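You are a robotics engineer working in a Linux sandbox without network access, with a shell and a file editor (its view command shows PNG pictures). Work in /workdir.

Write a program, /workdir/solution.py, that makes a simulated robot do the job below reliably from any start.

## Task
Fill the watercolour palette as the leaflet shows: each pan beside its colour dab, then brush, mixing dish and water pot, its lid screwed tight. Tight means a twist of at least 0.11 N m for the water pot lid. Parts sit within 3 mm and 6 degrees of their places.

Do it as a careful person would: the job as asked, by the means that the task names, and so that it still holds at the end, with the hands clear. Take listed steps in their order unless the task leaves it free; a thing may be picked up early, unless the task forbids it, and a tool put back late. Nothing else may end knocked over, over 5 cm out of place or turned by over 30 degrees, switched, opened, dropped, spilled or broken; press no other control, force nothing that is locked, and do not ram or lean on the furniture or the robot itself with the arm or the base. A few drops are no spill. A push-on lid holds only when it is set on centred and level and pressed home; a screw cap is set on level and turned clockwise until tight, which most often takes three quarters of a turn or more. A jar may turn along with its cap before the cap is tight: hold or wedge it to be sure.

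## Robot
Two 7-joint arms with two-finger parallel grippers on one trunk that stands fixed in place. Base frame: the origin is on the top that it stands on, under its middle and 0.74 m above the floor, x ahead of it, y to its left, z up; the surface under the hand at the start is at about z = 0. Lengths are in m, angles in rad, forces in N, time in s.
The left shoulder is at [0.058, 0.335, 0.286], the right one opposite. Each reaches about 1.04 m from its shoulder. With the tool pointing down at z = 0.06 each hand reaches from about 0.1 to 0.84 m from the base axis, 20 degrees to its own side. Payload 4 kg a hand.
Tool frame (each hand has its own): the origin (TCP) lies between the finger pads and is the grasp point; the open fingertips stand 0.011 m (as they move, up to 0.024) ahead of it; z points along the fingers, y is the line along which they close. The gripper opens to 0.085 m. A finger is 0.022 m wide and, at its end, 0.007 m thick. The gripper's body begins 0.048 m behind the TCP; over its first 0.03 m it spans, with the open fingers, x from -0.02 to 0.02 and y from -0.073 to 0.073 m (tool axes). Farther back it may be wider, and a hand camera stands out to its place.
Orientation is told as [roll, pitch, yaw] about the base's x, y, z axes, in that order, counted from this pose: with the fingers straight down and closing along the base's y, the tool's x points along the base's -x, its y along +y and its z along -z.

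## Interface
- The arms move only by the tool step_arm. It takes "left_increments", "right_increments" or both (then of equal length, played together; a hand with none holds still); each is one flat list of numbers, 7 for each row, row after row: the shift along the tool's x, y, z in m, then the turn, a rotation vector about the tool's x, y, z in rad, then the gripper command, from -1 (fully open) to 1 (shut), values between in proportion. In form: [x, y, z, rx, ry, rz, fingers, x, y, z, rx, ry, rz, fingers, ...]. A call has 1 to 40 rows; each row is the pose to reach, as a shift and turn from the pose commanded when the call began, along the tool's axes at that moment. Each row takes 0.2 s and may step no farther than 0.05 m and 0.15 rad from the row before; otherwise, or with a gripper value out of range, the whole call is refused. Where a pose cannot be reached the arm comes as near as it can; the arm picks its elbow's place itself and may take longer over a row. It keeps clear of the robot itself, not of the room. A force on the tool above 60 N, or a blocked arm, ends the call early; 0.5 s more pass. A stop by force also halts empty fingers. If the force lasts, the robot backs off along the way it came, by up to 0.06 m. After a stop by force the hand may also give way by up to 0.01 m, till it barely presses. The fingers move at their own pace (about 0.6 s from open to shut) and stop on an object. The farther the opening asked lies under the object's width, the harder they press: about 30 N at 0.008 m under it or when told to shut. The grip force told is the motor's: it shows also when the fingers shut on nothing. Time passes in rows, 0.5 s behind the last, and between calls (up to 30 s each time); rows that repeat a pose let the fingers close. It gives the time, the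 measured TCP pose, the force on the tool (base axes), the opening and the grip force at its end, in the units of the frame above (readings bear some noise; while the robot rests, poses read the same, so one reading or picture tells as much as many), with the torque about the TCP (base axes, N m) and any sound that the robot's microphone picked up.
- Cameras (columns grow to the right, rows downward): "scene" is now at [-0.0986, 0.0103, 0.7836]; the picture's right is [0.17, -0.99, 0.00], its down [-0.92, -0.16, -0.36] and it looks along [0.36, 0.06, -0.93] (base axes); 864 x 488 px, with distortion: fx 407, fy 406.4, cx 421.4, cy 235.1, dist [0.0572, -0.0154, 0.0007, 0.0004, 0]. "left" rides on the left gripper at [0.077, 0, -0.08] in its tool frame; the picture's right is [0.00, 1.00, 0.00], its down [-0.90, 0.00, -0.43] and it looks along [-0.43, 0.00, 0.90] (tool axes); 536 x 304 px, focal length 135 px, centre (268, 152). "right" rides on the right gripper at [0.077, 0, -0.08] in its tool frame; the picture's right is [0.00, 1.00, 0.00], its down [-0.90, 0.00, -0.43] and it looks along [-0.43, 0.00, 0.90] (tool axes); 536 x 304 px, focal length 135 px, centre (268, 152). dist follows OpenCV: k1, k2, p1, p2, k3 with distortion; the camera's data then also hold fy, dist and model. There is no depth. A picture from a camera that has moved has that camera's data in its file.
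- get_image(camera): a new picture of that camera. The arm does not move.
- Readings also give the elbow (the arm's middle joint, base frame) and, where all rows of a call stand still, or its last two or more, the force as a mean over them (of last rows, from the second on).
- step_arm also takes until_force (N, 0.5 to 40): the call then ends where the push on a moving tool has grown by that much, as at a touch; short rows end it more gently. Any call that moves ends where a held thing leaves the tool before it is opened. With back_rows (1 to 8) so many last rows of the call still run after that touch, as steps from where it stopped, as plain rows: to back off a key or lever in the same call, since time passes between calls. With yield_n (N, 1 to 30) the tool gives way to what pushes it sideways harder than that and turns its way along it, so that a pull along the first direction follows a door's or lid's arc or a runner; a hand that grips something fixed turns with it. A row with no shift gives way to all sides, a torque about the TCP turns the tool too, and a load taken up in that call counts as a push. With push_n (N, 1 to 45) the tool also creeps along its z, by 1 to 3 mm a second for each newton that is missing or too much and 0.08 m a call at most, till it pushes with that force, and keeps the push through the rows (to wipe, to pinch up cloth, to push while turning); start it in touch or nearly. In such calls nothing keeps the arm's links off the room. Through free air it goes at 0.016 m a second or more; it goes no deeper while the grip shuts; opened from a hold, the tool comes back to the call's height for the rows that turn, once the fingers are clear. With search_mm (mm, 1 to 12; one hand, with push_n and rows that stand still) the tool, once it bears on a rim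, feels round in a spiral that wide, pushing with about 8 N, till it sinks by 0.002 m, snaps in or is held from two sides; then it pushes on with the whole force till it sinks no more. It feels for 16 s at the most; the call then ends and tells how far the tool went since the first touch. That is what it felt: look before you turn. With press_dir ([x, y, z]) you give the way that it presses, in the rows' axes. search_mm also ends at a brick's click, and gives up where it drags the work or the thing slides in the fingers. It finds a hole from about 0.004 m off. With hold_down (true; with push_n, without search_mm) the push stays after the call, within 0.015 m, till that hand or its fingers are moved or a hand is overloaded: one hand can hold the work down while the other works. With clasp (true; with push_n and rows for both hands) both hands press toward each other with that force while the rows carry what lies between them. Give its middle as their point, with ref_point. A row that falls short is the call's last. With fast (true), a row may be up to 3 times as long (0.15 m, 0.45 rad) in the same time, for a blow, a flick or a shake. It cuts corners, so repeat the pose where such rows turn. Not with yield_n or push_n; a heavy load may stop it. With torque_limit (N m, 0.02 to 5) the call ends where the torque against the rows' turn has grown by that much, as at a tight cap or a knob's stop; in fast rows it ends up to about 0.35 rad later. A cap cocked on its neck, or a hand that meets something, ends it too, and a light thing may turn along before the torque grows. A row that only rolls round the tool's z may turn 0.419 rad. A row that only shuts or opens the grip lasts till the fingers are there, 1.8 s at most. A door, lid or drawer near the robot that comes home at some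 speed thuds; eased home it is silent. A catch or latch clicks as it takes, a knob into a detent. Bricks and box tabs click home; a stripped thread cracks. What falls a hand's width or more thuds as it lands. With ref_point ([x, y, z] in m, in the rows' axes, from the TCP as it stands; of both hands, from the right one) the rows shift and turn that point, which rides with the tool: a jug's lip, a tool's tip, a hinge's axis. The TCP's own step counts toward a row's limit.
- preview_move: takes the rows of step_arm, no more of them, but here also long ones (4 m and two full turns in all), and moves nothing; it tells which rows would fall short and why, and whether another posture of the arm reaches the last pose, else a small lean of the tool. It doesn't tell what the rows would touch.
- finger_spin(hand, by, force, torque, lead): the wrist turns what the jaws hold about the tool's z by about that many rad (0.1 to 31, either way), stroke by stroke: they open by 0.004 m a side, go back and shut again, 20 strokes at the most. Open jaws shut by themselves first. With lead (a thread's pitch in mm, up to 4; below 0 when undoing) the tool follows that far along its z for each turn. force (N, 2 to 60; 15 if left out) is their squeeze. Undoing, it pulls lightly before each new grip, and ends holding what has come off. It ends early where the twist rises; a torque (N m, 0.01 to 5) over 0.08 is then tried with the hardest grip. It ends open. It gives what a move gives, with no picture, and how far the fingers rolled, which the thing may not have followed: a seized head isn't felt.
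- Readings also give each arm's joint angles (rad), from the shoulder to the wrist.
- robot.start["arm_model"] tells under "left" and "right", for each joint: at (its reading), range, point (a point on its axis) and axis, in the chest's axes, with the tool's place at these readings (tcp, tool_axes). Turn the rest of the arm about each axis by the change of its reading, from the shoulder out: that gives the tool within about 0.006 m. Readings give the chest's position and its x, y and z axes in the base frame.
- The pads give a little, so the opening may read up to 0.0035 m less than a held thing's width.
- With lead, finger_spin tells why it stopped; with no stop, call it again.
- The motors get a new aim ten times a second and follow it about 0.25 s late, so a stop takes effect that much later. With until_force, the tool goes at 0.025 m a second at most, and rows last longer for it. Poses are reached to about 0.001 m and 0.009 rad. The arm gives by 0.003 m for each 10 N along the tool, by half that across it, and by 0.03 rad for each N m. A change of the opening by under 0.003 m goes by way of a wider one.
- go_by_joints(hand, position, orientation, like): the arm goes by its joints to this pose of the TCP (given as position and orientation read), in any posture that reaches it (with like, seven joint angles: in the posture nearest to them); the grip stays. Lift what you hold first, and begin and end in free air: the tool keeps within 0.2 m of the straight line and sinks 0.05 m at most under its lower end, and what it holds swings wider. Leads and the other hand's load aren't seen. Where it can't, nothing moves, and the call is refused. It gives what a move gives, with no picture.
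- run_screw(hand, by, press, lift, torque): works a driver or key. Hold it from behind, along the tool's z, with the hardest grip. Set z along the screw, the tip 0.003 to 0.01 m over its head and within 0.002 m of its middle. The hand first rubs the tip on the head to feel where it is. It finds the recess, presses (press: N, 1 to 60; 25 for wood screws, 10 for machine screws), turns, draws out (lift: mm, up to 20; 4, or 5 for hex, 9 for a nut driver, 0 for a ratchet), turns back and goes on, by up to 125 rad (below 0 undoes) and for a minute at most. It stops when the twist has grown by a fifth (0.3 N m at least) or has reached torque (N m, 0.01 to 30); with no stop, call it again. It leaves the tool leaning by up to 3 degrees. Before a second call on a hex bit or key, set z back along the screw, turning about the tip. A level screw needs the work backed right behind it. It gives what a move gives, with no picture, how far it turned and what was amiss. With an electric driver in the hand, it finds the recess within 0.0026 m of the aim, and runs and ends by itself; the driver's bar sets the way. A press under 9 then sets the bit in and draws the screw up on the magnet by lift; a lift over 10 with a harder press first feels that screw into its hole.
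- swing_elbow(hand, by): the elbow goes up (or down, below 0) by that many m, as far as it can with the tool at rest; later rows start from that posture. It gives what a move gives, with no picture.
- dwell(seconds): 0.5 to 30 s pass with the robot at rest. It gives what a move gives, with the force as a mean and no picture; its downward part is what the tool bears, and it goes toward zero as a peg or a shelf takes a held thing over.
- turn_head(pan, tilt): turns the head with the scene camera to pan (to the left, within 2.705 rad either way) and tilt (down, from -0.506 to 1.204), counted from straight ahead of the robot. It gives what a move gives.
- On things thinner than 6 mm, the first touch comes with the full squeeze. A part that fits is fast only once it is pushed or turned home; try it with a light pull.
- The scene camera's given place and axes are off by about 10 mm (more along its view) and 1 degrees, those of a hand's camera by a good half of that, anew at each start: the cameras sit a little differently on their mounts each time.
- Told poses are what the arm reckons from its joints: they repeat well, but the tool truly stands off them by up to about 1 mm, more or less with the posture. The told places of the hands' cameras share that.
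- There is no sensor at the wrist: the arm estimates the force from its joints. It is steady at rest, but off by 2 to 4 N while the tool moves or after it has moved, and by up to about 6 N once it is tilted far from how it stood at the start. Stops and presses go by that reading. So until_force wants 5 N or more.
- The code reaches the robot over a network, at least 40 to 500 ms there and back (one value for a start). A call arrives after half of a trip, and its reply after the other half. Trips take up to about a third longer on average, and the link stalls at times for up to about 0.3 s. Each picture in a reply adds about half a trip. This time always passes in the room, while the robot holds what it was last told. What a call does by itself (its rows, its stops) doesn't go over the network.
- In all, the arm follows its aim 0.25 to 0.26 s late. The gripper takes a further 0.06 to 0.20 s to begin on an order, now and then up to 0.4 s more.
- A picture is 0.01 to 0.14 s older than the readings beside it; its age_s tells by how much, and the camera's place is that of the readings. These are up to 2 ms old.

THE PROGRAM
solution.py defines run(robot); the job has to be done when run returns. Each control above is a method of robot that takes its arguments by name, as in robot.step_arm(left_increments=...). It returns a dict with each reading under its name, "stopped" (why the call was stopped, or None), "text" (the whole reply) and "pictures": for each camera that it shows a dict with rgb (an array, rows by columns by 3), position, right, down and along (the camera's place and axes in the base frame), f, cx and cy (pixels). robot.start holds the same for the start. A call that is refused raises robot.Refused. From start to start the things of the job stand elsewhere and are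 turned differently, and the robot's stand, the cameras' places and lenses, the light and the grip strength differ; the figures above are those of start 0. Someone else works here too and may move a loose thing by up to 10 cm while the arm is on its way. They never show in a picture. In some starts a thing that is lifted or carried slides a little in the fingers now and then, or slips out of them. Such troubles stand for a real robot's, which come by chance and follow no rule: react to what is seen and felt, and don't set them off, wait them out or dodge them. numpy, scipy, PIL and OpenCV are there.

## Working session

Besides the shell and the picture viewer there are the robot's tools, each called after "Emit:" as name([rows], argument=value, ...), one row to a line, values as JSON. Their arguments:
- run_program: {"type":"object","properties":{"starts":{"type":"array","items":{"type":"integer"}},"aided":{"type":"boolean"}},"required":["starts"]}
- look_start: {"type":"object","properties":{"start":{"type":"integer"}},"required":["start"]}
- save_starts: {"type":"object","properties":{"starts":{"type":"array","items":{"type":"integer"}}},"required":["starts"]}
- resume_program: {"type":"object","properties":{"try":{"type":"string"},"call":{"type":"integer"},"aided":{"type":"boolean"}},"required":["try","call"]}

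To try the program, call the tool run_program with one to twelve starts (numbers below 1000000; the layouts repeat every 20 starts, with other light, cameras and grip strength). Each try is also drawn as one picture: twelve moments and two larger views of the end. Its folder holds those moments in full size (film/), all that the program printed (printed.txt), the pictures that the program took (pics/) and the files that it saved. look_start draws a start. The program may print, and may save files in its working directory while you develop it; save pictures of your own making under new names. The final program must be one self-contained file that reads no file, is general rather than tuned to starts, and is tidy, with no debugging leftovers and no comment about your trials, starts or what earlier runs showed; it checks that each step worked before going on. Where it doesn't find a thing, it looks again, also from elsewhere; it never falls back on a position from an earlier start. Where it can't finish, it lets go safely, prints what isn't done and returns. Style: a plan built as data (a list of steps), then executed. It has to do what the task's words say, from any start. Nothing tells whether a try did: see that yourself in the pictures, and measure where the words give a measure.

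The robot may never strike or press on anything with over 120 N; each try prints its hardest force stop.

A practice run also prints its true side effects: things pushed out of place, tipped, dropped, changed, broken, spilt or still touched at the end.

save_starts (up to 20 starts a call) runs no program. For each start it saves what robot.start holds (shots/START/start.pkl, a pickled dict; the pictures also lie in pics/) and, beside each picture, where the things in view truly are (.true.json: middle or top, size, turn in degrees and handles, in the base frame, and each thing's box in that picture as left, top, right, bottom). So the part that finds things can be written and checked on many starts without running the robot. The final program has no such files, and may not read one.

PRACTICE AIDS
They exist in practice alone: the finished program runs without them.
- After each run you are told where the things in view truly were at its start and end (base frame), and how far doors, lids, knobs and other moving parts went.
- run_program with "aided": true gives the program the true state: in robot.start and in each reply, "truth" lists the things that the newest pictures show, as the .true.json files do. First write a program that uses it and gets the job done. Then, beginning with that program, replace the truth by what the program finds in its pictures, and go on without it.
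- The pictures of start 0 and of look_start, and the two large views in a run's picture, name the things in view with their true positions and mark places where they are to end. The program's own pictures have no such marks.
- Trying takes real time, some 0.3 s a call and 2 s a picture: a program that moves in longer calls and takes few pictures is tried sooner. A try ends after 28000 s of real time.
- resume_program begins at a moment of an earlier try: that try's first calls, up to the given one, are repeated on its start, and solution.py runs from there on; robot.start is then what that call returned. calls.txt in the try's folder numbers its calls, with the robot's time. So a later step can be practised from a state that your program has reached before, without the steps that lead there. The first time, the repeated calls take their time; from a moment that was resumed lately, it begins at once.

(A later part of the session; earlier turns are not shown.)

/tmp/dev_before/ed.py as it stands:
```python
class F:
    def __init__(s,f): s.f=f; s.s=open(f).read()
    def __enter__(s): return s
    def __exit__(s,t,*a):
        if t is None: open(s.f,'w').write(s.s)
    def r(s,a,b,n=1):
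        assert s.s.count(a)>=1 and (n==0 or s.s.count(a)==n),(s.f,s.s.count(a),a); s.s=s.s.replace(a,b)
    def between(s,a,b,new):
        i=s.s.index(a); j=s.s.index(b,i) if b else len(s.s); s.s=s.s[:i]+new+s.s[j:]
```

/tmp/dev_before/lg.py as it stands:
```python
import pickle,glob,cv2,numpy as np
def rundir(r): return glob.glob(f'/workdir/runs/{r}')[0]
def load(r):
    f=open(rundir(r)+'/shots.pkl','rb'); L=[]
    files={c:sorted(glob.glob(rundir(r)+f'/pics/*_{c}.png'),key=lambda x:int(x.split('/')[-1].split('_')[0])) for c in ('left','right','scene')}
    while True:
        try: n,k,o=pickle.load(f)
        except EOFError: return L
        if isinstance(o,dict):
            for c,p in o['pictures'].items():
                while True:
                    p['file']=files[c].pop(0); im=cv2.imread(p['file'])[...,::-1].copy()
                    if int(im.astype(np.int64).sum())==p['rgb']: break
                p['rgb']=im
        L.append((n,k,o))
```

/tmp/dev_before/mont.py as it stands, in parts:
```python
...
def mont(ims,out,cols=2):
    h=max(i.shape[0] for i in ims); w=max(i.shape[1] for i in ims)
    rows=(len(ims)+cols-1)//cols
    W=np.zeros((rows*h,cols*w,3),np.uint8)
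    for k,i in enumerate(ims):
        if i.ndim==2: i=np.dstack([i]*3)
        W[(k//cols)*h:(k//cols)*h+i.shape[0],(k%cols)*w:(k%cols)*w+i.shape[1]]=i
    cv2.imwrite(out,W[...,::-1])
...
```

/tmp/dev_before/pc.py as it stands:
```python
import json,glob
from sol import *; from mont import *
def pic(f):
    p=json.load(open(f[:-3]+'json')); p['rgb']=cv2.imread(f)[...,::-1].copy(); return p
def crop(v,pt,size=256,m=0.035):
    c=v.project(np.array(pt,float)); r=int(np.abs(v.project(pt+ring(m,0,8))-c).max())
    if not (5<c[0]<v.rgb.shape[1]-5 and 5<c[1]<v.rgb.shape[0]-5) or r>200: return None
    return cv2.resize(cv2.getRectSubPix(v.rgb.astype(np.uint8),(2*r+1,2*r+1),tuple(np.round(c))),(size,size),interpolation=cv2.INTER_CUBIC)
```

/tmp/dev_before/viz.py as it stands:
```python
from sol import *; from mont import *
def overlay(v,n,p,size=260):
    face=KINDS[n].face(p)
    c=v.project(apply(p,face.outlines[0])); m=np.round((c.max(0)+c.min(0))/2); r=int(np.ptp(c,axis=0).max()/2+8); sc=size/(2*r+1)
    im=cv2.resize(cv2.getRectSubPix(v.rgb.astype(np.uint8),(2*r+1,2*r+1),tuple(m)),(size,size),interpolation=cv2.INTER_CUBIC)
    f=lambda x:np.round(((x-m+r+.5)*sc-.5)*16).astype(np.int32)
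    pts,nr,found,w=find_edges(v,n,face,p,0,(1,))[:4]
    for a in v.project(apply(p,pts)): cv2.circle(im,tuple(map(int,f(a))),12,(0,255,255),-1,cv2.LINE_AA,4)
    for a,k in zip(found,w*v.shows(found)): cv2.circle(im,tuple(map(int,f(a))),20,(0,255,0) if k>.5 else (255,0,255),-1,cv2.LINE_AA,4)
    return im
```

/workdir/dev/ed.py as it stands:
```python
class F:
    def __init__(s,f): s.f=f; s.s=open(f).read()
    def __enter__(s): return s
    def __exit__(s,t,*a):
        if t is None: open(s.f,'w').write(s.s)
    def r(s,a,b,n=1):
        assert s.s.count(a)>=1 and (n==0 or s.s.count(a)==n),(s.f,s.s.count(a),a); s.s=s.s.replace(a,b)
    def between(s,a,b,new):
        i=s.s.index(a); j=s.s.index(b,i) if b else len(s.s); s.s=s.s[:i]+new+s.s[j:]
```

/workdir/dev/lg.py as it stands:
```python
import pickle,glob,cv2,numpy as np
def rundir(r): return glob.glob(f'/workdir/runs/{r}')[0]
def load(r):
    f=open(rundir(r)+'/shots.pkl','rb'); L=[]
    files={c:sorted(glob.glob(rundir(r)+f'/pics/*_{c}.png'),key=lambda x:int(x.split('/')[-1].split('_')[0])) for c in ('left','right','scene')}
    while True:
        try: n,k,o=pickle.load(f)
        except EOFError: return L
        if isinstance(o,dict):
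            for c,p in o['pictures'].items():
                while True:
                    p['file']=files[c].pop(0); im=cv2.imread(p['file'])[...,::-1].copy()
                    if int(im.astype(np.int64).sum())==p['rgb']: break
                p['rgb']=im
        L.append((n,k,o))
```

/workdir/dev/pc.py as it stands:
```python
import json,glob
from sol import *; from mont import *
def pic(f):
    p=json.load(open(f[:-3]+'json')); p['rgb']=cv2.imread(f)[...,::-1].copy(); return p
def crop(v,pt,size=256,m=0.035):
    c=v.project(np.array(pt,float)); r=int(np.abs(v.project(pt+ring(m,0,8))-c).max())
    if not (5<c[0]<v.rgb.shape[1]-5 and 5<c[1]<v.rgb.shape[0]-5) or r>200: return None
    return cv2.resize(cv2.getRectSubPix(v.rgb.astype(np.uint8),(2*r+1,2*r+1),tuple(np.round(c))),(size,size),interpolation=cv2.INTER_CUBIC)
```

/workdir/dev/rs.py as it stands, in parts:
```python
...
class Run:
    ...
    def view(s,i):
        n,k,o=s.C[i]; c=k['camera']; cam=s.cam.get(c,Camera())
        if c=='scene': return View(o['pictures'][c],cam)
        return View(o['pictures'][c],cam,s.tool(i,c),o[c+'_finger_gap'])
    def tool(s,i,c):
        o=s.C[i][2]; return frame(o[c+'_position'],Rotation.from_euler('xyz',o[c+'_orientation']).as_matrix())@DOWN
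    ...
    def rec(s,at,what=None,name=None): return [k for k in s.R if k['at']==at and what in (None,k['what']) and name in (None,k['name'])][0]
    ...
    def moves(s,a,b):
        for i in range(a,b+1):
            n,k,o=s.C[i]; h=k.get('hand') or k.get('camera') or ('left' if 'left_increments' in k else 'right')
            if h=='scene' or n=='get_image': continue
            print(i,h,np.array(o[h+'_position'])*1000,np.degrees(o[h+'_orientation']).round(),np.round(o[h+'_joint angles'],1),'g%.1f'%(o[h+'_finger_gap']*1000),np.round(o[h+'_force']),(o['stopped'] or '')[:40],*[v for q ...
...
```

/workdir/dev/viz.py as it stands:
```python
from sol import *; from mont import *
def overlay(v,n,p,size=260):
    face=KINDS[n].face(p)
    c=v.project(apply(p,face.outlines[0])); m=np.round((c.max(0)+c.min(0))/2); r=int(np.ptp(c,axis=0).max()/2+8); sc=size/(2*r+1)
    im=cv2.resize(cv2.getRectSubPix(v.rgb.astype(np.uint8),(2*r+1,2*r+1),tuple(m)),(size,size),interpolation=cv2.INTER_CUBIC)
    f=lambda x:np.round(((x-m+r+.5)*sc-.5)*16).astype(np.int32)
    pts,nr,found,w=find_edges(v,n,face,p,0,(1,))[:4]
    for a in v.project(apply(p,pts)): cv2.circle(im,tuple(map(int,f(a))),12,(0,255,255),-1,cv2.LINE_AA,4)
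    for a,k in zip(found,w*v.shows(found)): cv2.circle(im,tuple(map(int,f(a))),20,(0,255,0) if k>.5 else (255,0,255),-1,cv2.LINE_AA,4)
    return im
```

View /tmp/a.png

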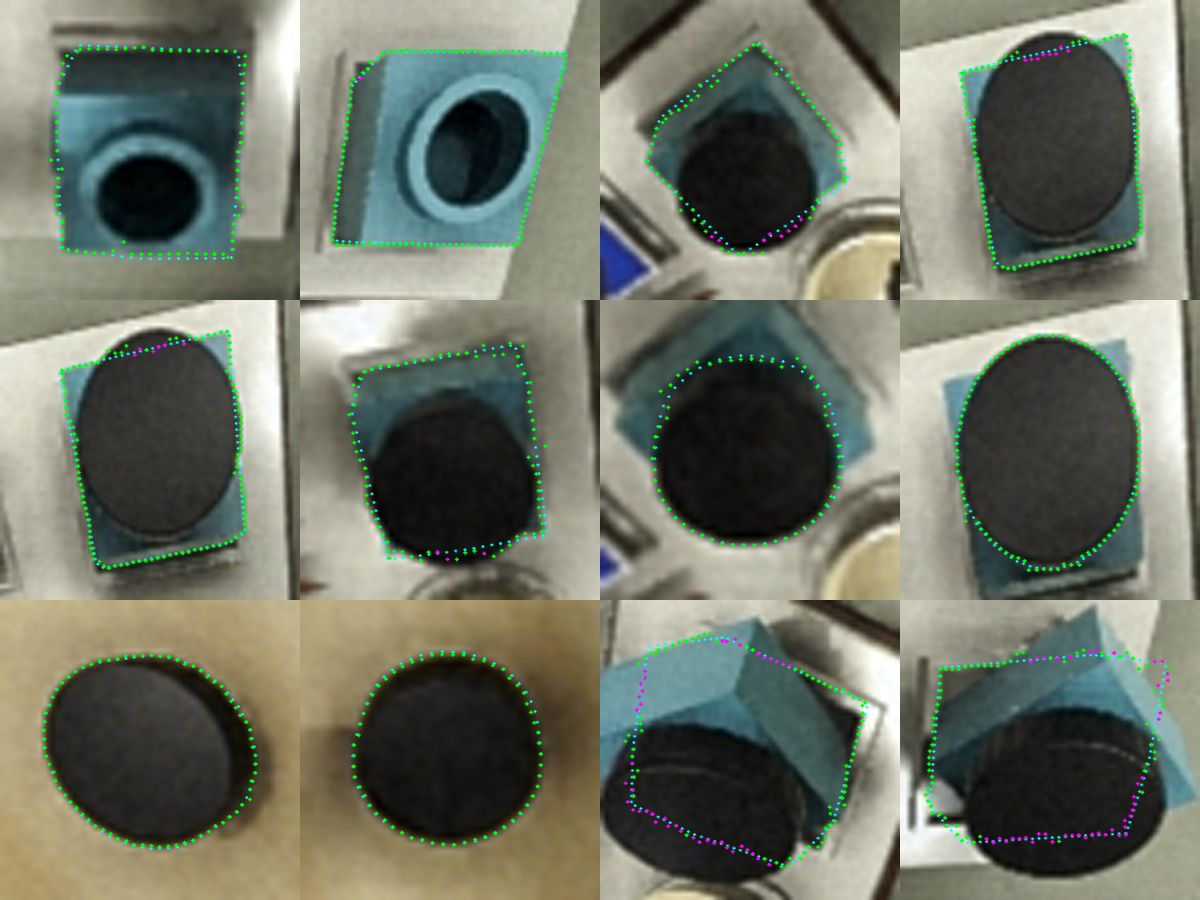

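```bash
cd /workdir/dev && python3 - <<'E'
from ed import F
with F('rs.py') as f:
    f.r("elif isinstance(o,dict): s.C.append((n,k,o))","elif isinstance(o,dict): s.C.append((n,k,{**s.C[-1][2],**o} if n=='get_image' else o))")
from rs import *
r=Run('011_start28'); r.moves(164,173)
r=Run('011_start29'); print(); r.moves(256,264)
r=Run('011_start30'); print(); r.moves(318,326); print(); r.moves(345,352); print(); r.moves(372,380)
E
grep -n "^put\|^insp" -B2 ../runs/011_start30/printed.txt | cut -c1-150 | head -12; grep -A3 "257 479" ../runs/011_start29/printed.txt | tail -5 | cut -c1-150;  grep -A1 "166 431" ../runs/011_start28/printed.txt | tail -4 | cut -c1-150
```

```text
165 right [ 365.5 -187.9   92.8] [  -0.    0. -120.] [ 0.6  0.4  0.2  2.2 -0.1  0.6  0.8] g49.6 [-1.  1. -1.] 
167 right [  54.1 -173.1   53.7] [-43.  -0. -30.] [ 1.   0.8 -0.3  2.2  0.   0.9  1.2] g49.6 [-1. -1. -1.] 
169 right [  55.  -173.5  339.6] [-43.  -0. -30.] [ 0.9  0.2 -0.4  1.8 -0.1  1.8  1.3] g49.6 [-1. -0. -3.] 
170 right [ -54.6 -130.5  340.6] [-18.   2.  50.] [ 1.3  0.1 -0.9  1.7  0.1  1.7  1.8] g49.6 [ 0.  1. -1.]  row 15 (row 15: the arm would meet the robot's body; short by 0.006 m and 0.087 rad)
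171 right [-153.5 -516.5  305.3] [ -1.   9. 130.] [ 2.3  0.  -1.4  1.9 -0.1  1.3  1.8] g49.6 [-0.  1. -1.] 
172 right [ 219.6 -620.   269.5] [  -0.   -0. -150.] [ 2.7 -0.2 -2.4  1.9 -0.1  1.2  1.8] g49.6 [ 0.  3. -0.] 
173 right [ 219.6 -620.   269.7] [  -0.    0. -150.] [ 2.7 -0.1 -2.4  1.9 -0.1  1.2  1.8] g49.6 [ 0.  3. -0.] 

256 right [ 341.3 -325.    74.5] [-19.  -1. -92.] [-0.2  0.6 -0.3  2.   0.2  0.9  1.3] g51.9 [-1. -0. -2.] 
258 right [ 352.9 -325.4  107.2] [-19.  -1. -92.] [-0.2  0.5 -0.3  2.   0.1  1.   1.4] g51.9 [-0.  0. -2.] 
259 right [ 352.7 -324.8  340.3] [-19.  -1. -92.] [-0.2  0.2 -0.3  1.6  0.   1.7  1.4] g51.9 [-0.  1.  0.] 
260 right [  53.7 -182.   340.9] [-23.  17.  19.] [ 0.4 -0.  -1.   1.9 -0.1  1.8  2.1] g50.4 [ 0.  1. -0.] 
261 right [-153.7 -292.    66.3] [ 0. 43. 88.] [ 1.8  0.9 -0.7  2.3 -0.1  0.7  2.4] g50.4 [1. 1. 0.] 
263 right [-203.8 -490.6   97. ] [  4. -17. 144.] [ 3.1  0.9 -1.5  2.4  1.3  1.3  0.3] g50.4 [-0.  0. -2.]  row 15 (row 15: joint 1 at its end (1 is at the shoulder); short by 0.018 m and 0.105 rad)
264 right [-203.7 -490.1   97.1] [  4. -16. 143.] [ 3.1  0.9 -1.5  2.4  1.3  1.3  0.3] g50.4 [ 0.  0. -1.]  row 2 (row 2: joint 1 at its end (1 is at the shoulder); short by 0.007 m and 0.087 rad)

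318 left [240.7  51.8  88.9] [   0.   -0. -180.] [ 1.9  0.8  1.4  2.2  2.1 -1.1 -3. ] g50.0 [-0. -0.  0.]  row 3 (row 3: the arm would meet the robot's body; short by 0.018 m and 0.0 rad)
319 left [258.2  50.9  84.4] [  -1.    0. -179.] [ 1.8  0.9  1.4  2.2  2.1 -1.1 -3. ] g50.0 [ 0. -0. -2.] 
321 left [170.4  44.2  83.9] [ -0.   0. 151.] [ 2.1  0.7  1.3  2.3  2.2 -0.9 -2.7] g50.0 [-0.  0. -1.] 
323 left [159.  -38.3  82.2] [ -0.  -0. 150.] [ 2.   0.8  1.1  2.1  2.3 -0.9 -3. ] g50.0 [-2.  1. -2.]  row 4 (row 4: the arm would meet the robot's body; short by 0.022 m and 0.0 rad)
324 left [159.1 -38.1  82.4] [ -0.   0. 150.] [ 2.   0.8  1.1  2.1  2.3 -0.9 -3. ] g50.0 [-1.  1. -1.]  row 2 (row 2: the arm would meet the robot's body; short by 0.017 m and 0.105 rad)
325 left [188.3 -86.1  71.6] [  0.   0. 119.] [ 1.9  0.8  0.9  1.9  2.3 -0.9 -2.6] g50.0 [-1.  0.  0.] 

346 left [313.5 153.6  84.1] [  0.  -0. 120.] [ 1.4  0.6  1.   2.3  2.3 -0.7 -1.8] g50.0 [-1.  1. -0.] 
348 left [351.9 406.6  65.5] [   0.    0. -180.] [ 0.5  0.7  1.2  2.3  2.1 -0.8 -1.8] g50.0 [-0.  1. -0.] 
350 left [465.6 407.   73.5] [   0.   -0. -169.] [ 0.5  0.9  1.2  2.   2.2 -1.  -2.2] g51.9 [-1. -1. -0.] 
352 left [463.9 406.   53. ] [   0.    0. -167.] [ 0.5  0.9  1.1  2.   2.1 -1.  -2.2] g44.0 [-2.  1.  1.] 

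372 left [278.6  25.8  47. ] [ 0. -0. 90.] [ 1.5  0.7  0.8  2.1  2.3 -0.7 -1.7] g36.0 [-1.  0.  0.] 
373 left [278.   26.2  91.8] [ 0. -0. 90.] [ 1.6  0.6  0.9  2.1  2.4 -0.8 -1.8] g36.0 [-2.  2. -1.] 
374 left [278.2  26.1  91.7] [ 0. -0. 90.] [ 1.6  0.6  0.9  2.1  2.4 -0.8 -1.8] g50.0 [-1.  2. -1.] 
376 left [278.6 139.   83.5] [ 0.  0. 90.] [ 1.4  0.5  0.9  2.3  2.4 -0.6 -1.5] g50.0 [-1.  0. -1.] 
378 left [233.9 123.7 102.4] [  -0.    0. -156.] [ 1.9  1.   1.8  2.4  2.1 -1.3 -3.1] g50.0 [-1.  0. -1.] 
379 left [232.7 122.9 103.3] [  -0.    0. -154.] [ 1.9  1.1  1.8  2.4  2.1 -1.4 -3.1] g50.0 [-1. -0.  0.]  row 1 (row 1: the arm would meet the robot's body; short by 0.002 m and 0.052 rad)
99-  [311 562s] load grey | err [-1.  -0.4 -0.1] y-0 true t1
100-  [313 565s] lower True [0.2 0.2 0.6] palette [309.4  86.4   0. ] y-0 t0.0
101:put grey: the hand fell short
102-  [322 576s] measure grey [277.9  51.4  24.2] y180 t0.9 c0.00  | err [-1.1 -0.6  0.2] y-0 true t0
103-  [322 576s] plan brown left w30 lean0/0 play14 c0.6/1.5  0.3s
104:put brown: the hand fell short
105-  [323 579s] plan brown left w30 lean0/0 play14 c0.6/1.5  0.2s
106:put brown: the hand fell short
107-  [324 580s] plan brown left w30 lean0/0 play14 c0.6/1.5  0.3s
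108:put brown: the hand fell short
--
128-  [379 670s] POSTURE left [1.855, 1.086, 1.822, 2.381, 2.086, -1.384, -3.063]
  [257 479s] stock 5.5 ochre(-99,-469)5.4 MISSING
  [257 479s] stock 5.5  MISSING
put ochre: it is not where it was thought to be
put ochre: the hand fell short
put ochre: the hand fell short
  [166 431s] measure red [ 304.3 -163.7   11.5] y25 t0.3 c0.12  | err [ 0.3  0.3 -0.5] y-0 true t0
  [166 431s] stock 5.5  MISSING yellow
  [166 431s] stock 5.5 yellow(-61,-153)4.4 MISSING
put yellow: it is not where it was thought to be
```

```bash
cd /workdir/dev && python3 - <<'E'
from rs import *
import os
for d in sorted(glob.glob('../runs/011_*')):
    r=Run(os.path.basename(d))
    for h in ('left','right'):
        Q=np.array([c[2][h+'_joint angles'] for c in r.C]); bad=(Q[:,5]<0)|(abs(Q[:,4])>1.6)|(Q[:,1]<-0.02)|(abs(Q[:,2])>1.6)
        ch=np.nonzero(np.diff(np.r_[0,bad]))[0]
        if len(ch): print(r.name,h,ch,[Q[i] for i in ch[::2]][:3], [i for i,c in enumerate(r.C) if c[0]=='go_by_joints'])
r=Run('011_start30'); Q=np.array([c[2]['left_joint angles'] for c in r.C]); i=np.argmax(Q[:,5]<0); r.moves(i-4,i+4)
E
```

```text
011_start24 right [38 48] [array([ 1.5,  0.6, -0. ,  2.1, -0.1, -0.1,  0.1])] []
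011_start25 right [ 3  4 63 67] [array([-0.1, -0. ,  0.5,  2. ,  0. ,  1.2,  1.8]), array([ 1.7,  0.7,  0.3,  2. , -0.4, -0.1,  0. ])] []
011_start28 right [172] [array([ 2.7, -0.1, -2.4,  1.9, -0.1,  1.2,  1.8])] [91]
011_start29 right [100 105] [array([ 1.5,  0.7,  0.8,  2.4, -0.5, -0.2, -0.1])] []
011_start30 left [215] [array([ 1. ,  0.7,  0.7,  2.3,  1.6, -0.9, -0.6])] []
011_start32 left [101 102] [array([ 0.7,  0.9, -0.6,  2.1, -0.3, -0. ,  1.4])] []
011_start32 right [ 36  37 243 251] [array([ 0.8, -0. , -0. ,  1.8, -0. ,  1.4,  0.6]), array([ 1.2,  0.7, -0.3,  1.9,  0.7, -0. , -0.3])] []
011_start33 left [1 2] [array([-0.3, -0. ,  0.3,  1.9,  0. ,  1.2,  1.8])] [630]
011_start33 right [581 582] [array([ 0.2, -0.1,  1. ,  2.1,  0.1,  1.1,  1. ])] [630]
211 left [ 135.8 -222.3   56. ] [ -0.  30. 150.] [ 1.8  0.8  0.2  1.7  0.7  0.5 -1.8] g44.0 [ 0.  0. -1.] 
212 left [ 136.7 -223.    31.1] [ -0.  30. 150.] [ 1.8  0.8  0.2  1.8  0.8  0.5 -1.9] g44.0 [-1. -0. -2.] 
213 left [ 136.5 -223.4   31.3] [ -0.  30. 150.] [ 1.8  0.8  0.2  1.8  0.8  0.5 -1.9] g30.0 [-1. -1. -1.] 
214 left [ 136.3 -222.9   56.8] [ -0.  30. 150.] [ 1.8  0.8  0.2  1.7  0.8  0.5 -1.8] g30.0 [ 0. -0. -3.] 
215 left [340.5  33.1  72.6] [ 0. 30. 90.] [ 1.   0.7  0.7  2.3  1.6 -0.9 -0.6] g30.0 [-0. -1.  0.] 
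217 left [319.6 103.8 139.5] [-0. -0. 60.] [ 1.5  0.5  1.1  2.1  2.6 -0.9 -1.1] g30.0 [-0.  1. -1.] 
219 left [340.   32.9  73.6] [ 0. 30. 90.] [ 1.   0.6  0.7  2.3  1.6 -0.9 -0.6] g30.0 [-1.  0. -1.] 
```

```bash
cd /workdir/runs; show(){ echo "== $1 $2"; grep -v stock 011_start$1/printed.txt | grep -m1 -B$3 -A$4 -- "$2" | cut -c1-140; }; show 23 "lower False" 7 2; show 25 "lower False" 4 2; show 30 "lower False" 4 1; show 32 "lower False" 4 12; show 22 "no room" 3 3; show 24 "load brush" 5 4;
```

```text
== 23 lower False
  [283 517s] plan black left w30 lean0/0 play14 c0.8/1.1  0.1s
  [290 530s] held black [ 0.7 -0.1  0. ] [ 0.1 -0.3 -0.1] m0.90 prior | err [ 0.8 -0.   0.2] y0 true t0
  [290 530s] load black | err [ 0.8 -0.4 -0.2] y0 true t0
  [294 536s] held black [ 0.6 -0.1  0. ] [ 0.3 -1.  -0.4] m0.95 prior | err [ 0.1  0.6 -0.3] y0 true t0
  [294 536s] load black | err [ 0.1  0.3 -0.7] y0 true t0
  [298 542s] held black [ 0.7 -0.1  0. ] [ 0.1 -0.6 -0.1] m0.95 prior | err [ 0.   0.4 -0.1] y0 true t0
  [298 542s] load black | err [ 0.   0.1 -0.5] y0 true t0
  [304 550s] lower False [-0.   1.3 33.2] palette [322.1  45.6   0. ] y-10 t0.0
  [308 557s] plan black left w30 lean0/0 play14 c0.8/0.9  0.1s
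  [312 563s] measure black [199.4  59.8   6. ] y-30 t0.6 c0.02  | err [ 0.4 -0.2  0. ] y-0 true t0
== 25 lower False
  [80 170s] held yellow [ 0.2  0.4 -0. ] [ 0.1 -5.1  0.5] m0.75 prior | err [0.2 1.1 0.1] y-0 true t10
  [80 170s] load yellow | err [ 0.2  1.2 -0. ] y-0 true t10
  [84 175s] held yellow [ 0.2  0.4 -0. ] [ 0.1 -5.2  0.5] m0.72 prior | err [0.6 0.1 0.5] y-0 true t10
  [84 175s] load yellow | err [0.6 0.2 0.4] y-0 true t10
  [109 204s] lower False [ 0.6  2.3 28. ] palette [310.3 186.5   0. ] y0 t0.0
  [113 212s] plan yellow right w30 lean0/0 play14 c0.8/1.2  0.1s
  [117 217s] measure yellow [185.7 118.4   4.8] y-180 t2.5 c0.12  | err [ 0.7  0.4 -1.2] y0 true t0
== 30 lower False
  [121 244s] measure purple [274.5 465.4   7.6] y162 t4.2 c0.32  | err [-0.5  0.4  1.6] y0 true t0
  [121 244s] plan purple left w30 lean0/0 play14 c1.1/2.9  0.3s
  [128 259s] held purple [ 0.7 -0.1  0. ] [ 0.  -1.9 -0.2] m0.94 prior | err [-0.3 -0.1  0.5] y0 true t0
  [128 259s] load purple | err [-0.3 -0.5  0.1] y0 true t0
  [150 283s] lower False [ 0.3 -3.7 30.9] palette [310.3  86.6   0. ] y0 t0.0
  [154 290s] plan purple left w19 lean0/0 play14 c0.6/0.9  0.1s
== 32 lower False
  [373 721s] measure brush [ 368.9 -355.7   19.7] y-4 t5.4 c0.11  | err [-0.1  1.3  1.7] y-0 true t9
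  [373 721s] plan brush right w9 lean5/0 play14 c0.0/0.8  0.1s
  [379 733s] held brush [-1.8 -0.2  0. ] [0.  2.4 0.1] m0.81 prior | err [0.2 1.7 1.5] y-0 true t14
  [379 733s] load brush | err [0.2 0.7 2.5] y-0 true t14
  [401 760s] lower False [-0.5  3.6 27.6] palette [259.7 -13.3   0. ] y-0 t0.0
  [405 768s] plan brush right w9 lean0/0 play14 c0.4/1.1  0.1s
  [409 774s] measure brush [259.5 198.9  11.7] y-180 t1.4 c0.11  | err [0.5 4.9 1.7] y0 true t9
  [409 774s] plan brush right w9 lean15/15 play14 c1.7/3.4  0.7s
  [416 791s] held brush [ 2.7 -0.   0.1] [-0.  -0.9 -0.3] m0.78 prior | err [-0.  -6.7  0.9] y-0 true t6
  [416 791s] load brush NONE
  [420 800s] plan brush right w9 lean0/0 play14 c0.4/1.5  0.2s
  [425 810s] measure brush [260.7 194.9  11.6] y60 t0.8 c0.09  | err [ 7.7 -4.1  1.6] y0 true t9
  [425 810s] plan brush right w9 lean0/0 play14 c0.4/1.2  0.1s
  [430 819s] STOP stopped in row 7 (right hand): the held thing left the tool; the commanded pose is now the measured one []
put brush: stopped in row 7 (right hand): the held thing left the tool; the commanded pose is now the measured one
  [436 827s] measure brush NONE at [261.6  78.9   4.5] y0 t0.0| err [ 12.6 -86.1  -5.5] y38 true t113
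put brush: it is not where it was thought to be
== 22 no room
  [376 619s] plan pot right w36 lean0/0 play14 c0.4/0.7  0.2s
  [380 626s] measure pot [ 380.1 -166.6   16.2] y32 t179.0 c0.15  | err [ 1.1  0.4 -7.8] y16 true t0
  [384 631s] measure pot [ 379.9 -166.7   15.8] y-21 t179.6 c0.14  | err [ 0.9  0.3 -8.2] y-37 true t0
put pot: there is no room to grip it
  [389 636s] measure pot [ 379.8 -166.6   23.1] y106 t3.5 c0.13  | err [ 0.8  0.4 -0.9] y0 true t0
  [389 636s] plan pot right w36 lean0/0 play14 c0.4/0.7  0.0s
  [395 646s] held pot [2.  0.2 0.4] [-0.7  0.9 -0.7] m0.54 prior | err [ 0.9 -0.7  0.7] y-0 true t1
== 24 load brush
  [384 671s] measure black [228.3  28.5  23.7] y0 t0.0 c0.00  | err [-0.7  0.5 -0.3] y0 true t0
  [384 671s] plan brush left w9 lean0/0 play14 c0.4/1.7  0.7s
  [388 678s] measure brush [ 365.  -246.6   18.9] y3 t12.3 c0.16  | err [0.  0.4 0.9] y1 true t9
  [388 678s] plan brush left w9 lean12/0 play14 c0.0/0.8  0.1s
  [394 689s] held brush [2.4 0.3 0. ] [-0.  -1.4  0. ] m0.81 prior | err [-0.4 -0.3  0.8] y-0 true t22
  [394 689s] load brush NONE
  [398 697s] plan brush left w9 lean0/0 play14 c0.4/1.1  0.1s
  [402 701s] measure brush [408.6 123.2   1.3] y30 t0.3 c0.04  | err [-2.4  3.2 -2.7] y0 true t27
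put brush: there is no room to grip it
  [408 725s] measure brush [409.3 121.5   1.4] y30 t0.8 c0.06  | err [-1.7  1.5 -2.6] y0 true t27
```

```bash
cd /workdir/dev && cat > show.py <<'E'
from rs import *
import sys
ims=[];RR={}
for a in sys.argv[1:]:
    s,at,n=a.split(':'); s=s if '_' in s else '011_start'+s
    r=RR.get(s) or Run(s); RR={s:r}; k=r.rec(int(at),name=n)
    for c in k['calls']:
        v=r.view(c)
        p=v.tool@k['pose'] if k['what']=='load' else k['result'][0] if k['result'] else k['pose']
        ims.append(overlay(v,n,p,300))
mont(ims,'/tmp/a.png',4)
E
sed -i 's/max()\/2+8/max()*(.9 if n=="brush" else .5)+8/' viz.py
python3 show.py 32:373:brush 32:409:brush 32:425:brush 24:402:brush 26:445:brush 32:379:brush 24:394:brush
```

```text
(no output)
```

View /tmp/a.png

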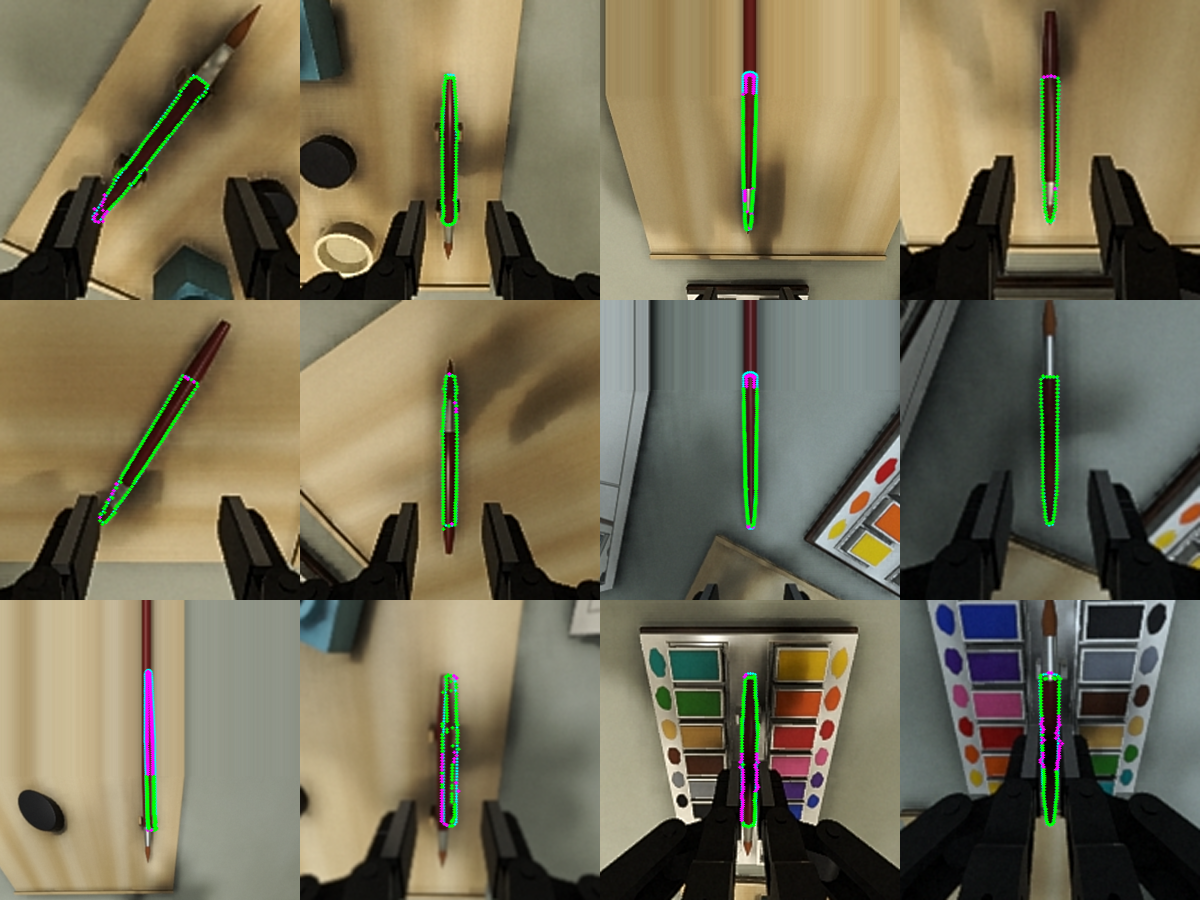

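```bash
cd /workdir/dev && python3 show.py 26:275:ochre 26:326:ochre 32:41:orange 33:137:black 22:437:lid 25:457:pot 32:310:brown; python3 - <<'E'
from rs import *
r=Run('011_start30'); r.moves(129,136)
E
cd ../runs; show(){ echo "== $1 $2"; grep -v stock 011_start$1/printed.txt | grep -m1 -B$3 -A$4 -- "$2" | cut -c1-140; }; show 34 "no room" 2 2; show 32 "load brown NONE" 3 5; show 33 "measure lid NONE" 2 16; show 25 "load pot N" 1 0; show 27 "load pot N" 1 0; show 24 "load ochre N" 1 0
```

```text
129 left [342.3  45.9  56.9] [ 0.  0. 90.] [ 1.2  0.6  0.6  2.  -0.6  0.6  1.3] g30.0 [-1.  0.  0.] 
130 left [342.1  46.1  50.1] [ 0. -0. 90.] [ 1.2  0.7  0.6  2.  -0.6  0.6  1.3] g30.0 [-1.  1. -0.] stopped in row 1 (left hand): the force 
131 left [342.   46.6  56.1] [ 0. -0. 90.] [ 1.2  0.6  0.6  2.  -0.6  0.6  1.3] g30.0 [-1.  0. -0.] 
132 left [342.   47.   56.7] [-0.  0. 90.] [ 1.2  0.6  0.6  2.  -0.6  0.6  1.3] g30.0 [-2. -0. -0.] 
133 left [342.   48.6  50.2] [ 0.  0. 90.] [ 1.2  0.7  0.5  2.  -0.6  0.6  1.3] g30.0 [0. 1. 0.] stopped in row 1 (left hand): the force 
134 left [341.7  47.2  56.1] [-0.  0. 90.] [ 1.2  0.6  0.5  2.  -0.6  0.6  1.3] g30.0 [ 1.  1. -1.] 
135 left [341.3  44.   56.3] [ 0. -0. 90.] [ 1.2  0.6  0.6  2.  -0.6  0.6  1.3] g30.0 [-1.  2. -2.] 
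136 left [341.6  43.5  50. ] [-0. -0. 90.] [ 1.2  0.7  0.5  2.  -0.6  0.6  1.3] g30.0 [-2.  3.  0.] stopped in row 1 (left hand): the force 
== 34 no room
  [192 333s] measure teal [279.2 144.9  23.1] y-0 t0.6 c0.08  | err [ 0.2 -0.1 -0.9] y-0 true t0
  [197 343s] measure ochre [195.7 287.3   9. ] y80 t92.3 c0.21 white | err [ 0.7  0.3 -1. ] y0 true t90
put ochre: there is no room to grip it
  [202 350s] measure ochre [195.9 287.4   8.7] y-100 t87.2 c0.18 white | err [ 0.9  0.4 -1.3] y0 true t90
put ochre: there is no room to grip it
== 32 load brown NONE
  [303 595s] measure brown [ 455.5 -361.2    5.8] y30 t1.8 c0.01  | err [-0.5  0.8 -0.2] y-0 true t0
  [303 595s] plan brown right w30 lean0/0 play14 c0.6/1.9  0.3s
  [310 610s] held brown [ 2.7 -0.1  0.1] [ 0.2 -0.3 -0.2] m0.90 prior | err [ 0.2 -0.2  2.4] y0 true t0
  [310 610s] load brown NONE
  [314 618s] plan brown right w30 lean0/0 play14 c0.6/1.1  0.2s
  [318 623s] measure brown [380.  -29.4   5.4] y149 t0.6 c0.00  | err [ 0.  -0.4 -0.6] y-1 true t0
  [318 623s] plan brown right w30 lean0/0 play14 c0.6/1.1  0.2s
  [324 634s] held brown [ 2.6 -0.1  0.1] [ 0.  -1.9 -0.2] m0.93 prior | err [0.3 0.2 3.6] y-0 true t0
  [324 634s] load brown NONE
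== 33 measure lid NONE
  [503 874s] measure brush [260.6 -16.9  30.8] y-2 t2.1 c0.14  | err [-1.4  2.1  0.8] y-1 true t9
  [503 874s] measure dish [ 225.7 -125.    25.4] y-4 t0.5 c0.07  | err [-1.3  1.  -0.6] y-25 true t0
  [503 874s] measure lid NONE at [ 288.9 -127.5   53. ] y-2 t0.0| err [-1.1 -0.5  0. ] y39 true t0
  [503 874s] plan brush right w9 lean0/0 play5 c0.0/2.0  0.2s
  [507 882s] measure brush [260.7 -17.6  30.8] y-1 t2.4 c0.10  | err [-1.3  1.4  0.8] y-0 true t9
  [507 882s] plan brush right w9 lean2/0 play9 c0.0/1.6  0.2s
  [513 890s] held brush [-0.8  0.4  0. ] [-0.   3.1 -0.3] m0.84 prior | err [-0.9  1.8  1.6] y0 true t7
  [513 890s] load brush | err [-0.9  1.4  2.1] y0 true t7
  [535 912s] lower False [-0.2  2.6 28.3] palette [260.4 -12.1   0. ] y-2 t0.0
  [539 920s] plan brush right w9 lean0/0 play14 c0.4/1.1  0.1s
  [543 924s] measure brush [258.6 198.7   9. ] y-180 t0.4 c0.12  | err [-1.4  5.7 -1. ] y0 true t9
  [543 924s] plan brush right w9 lean0/0 play14 c0.4/0.5 STAGE 0.9s
  [551 938s] plan brush right w9 lean0/0 play14 c0.4/0.5 STAGE 0.9s
  [555 943s] measure brush [259.2 193.6  10.9] y-180 t2.5 c0.15  | err [-0.8  4.6  0.9] y0 true t9
  [555 943s] plan brush right w9 lean3/0 play14 c0.4/0.5 STAGE 0.9s
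  [563 956s] plan brush right w9 lean0/0 play14 c0.4/0.5 STAGE 0.9s
  [567 961s] measure brush [259.4 194.7  10.8] y180 t0.5 c0.11  | err [-0.6  3.7  0.8] y-0 true t9
  [567 961s] plan brush right w9 lean0/0 play14 c0.4/0.5 STAGE 0.9s
inspect yellow orange red pink purple blue teal green ochre brown grey black brush dish lid: it does not sit in its place
== 25 load pot N
  [457 783s] held pot [2.1 0.7 0.5] [ 1.  -2.1  0.3] m0.62 prior | err [0.1 0.5 5.2] y0 true t1
  [457 783s] load pot NONE
== 27 load pot N
  [354 696s] held pot [ 2.4 -0.2  0.4] [ 0.5  1.9 -0.7] m0.62 prior | err [ 0.  -1.2  0.7] y-0 true t0
  [354 696s] load pot NONE
== 24 load ochre N
  [270 488s] held ochre [-2.3 -0.  -0. ] [-0.2 -5.3 -0.1] m0.88 prior | err [-0.2  0.  -0.4] y0 true t0
  [270 488s] load ochre NONE
```

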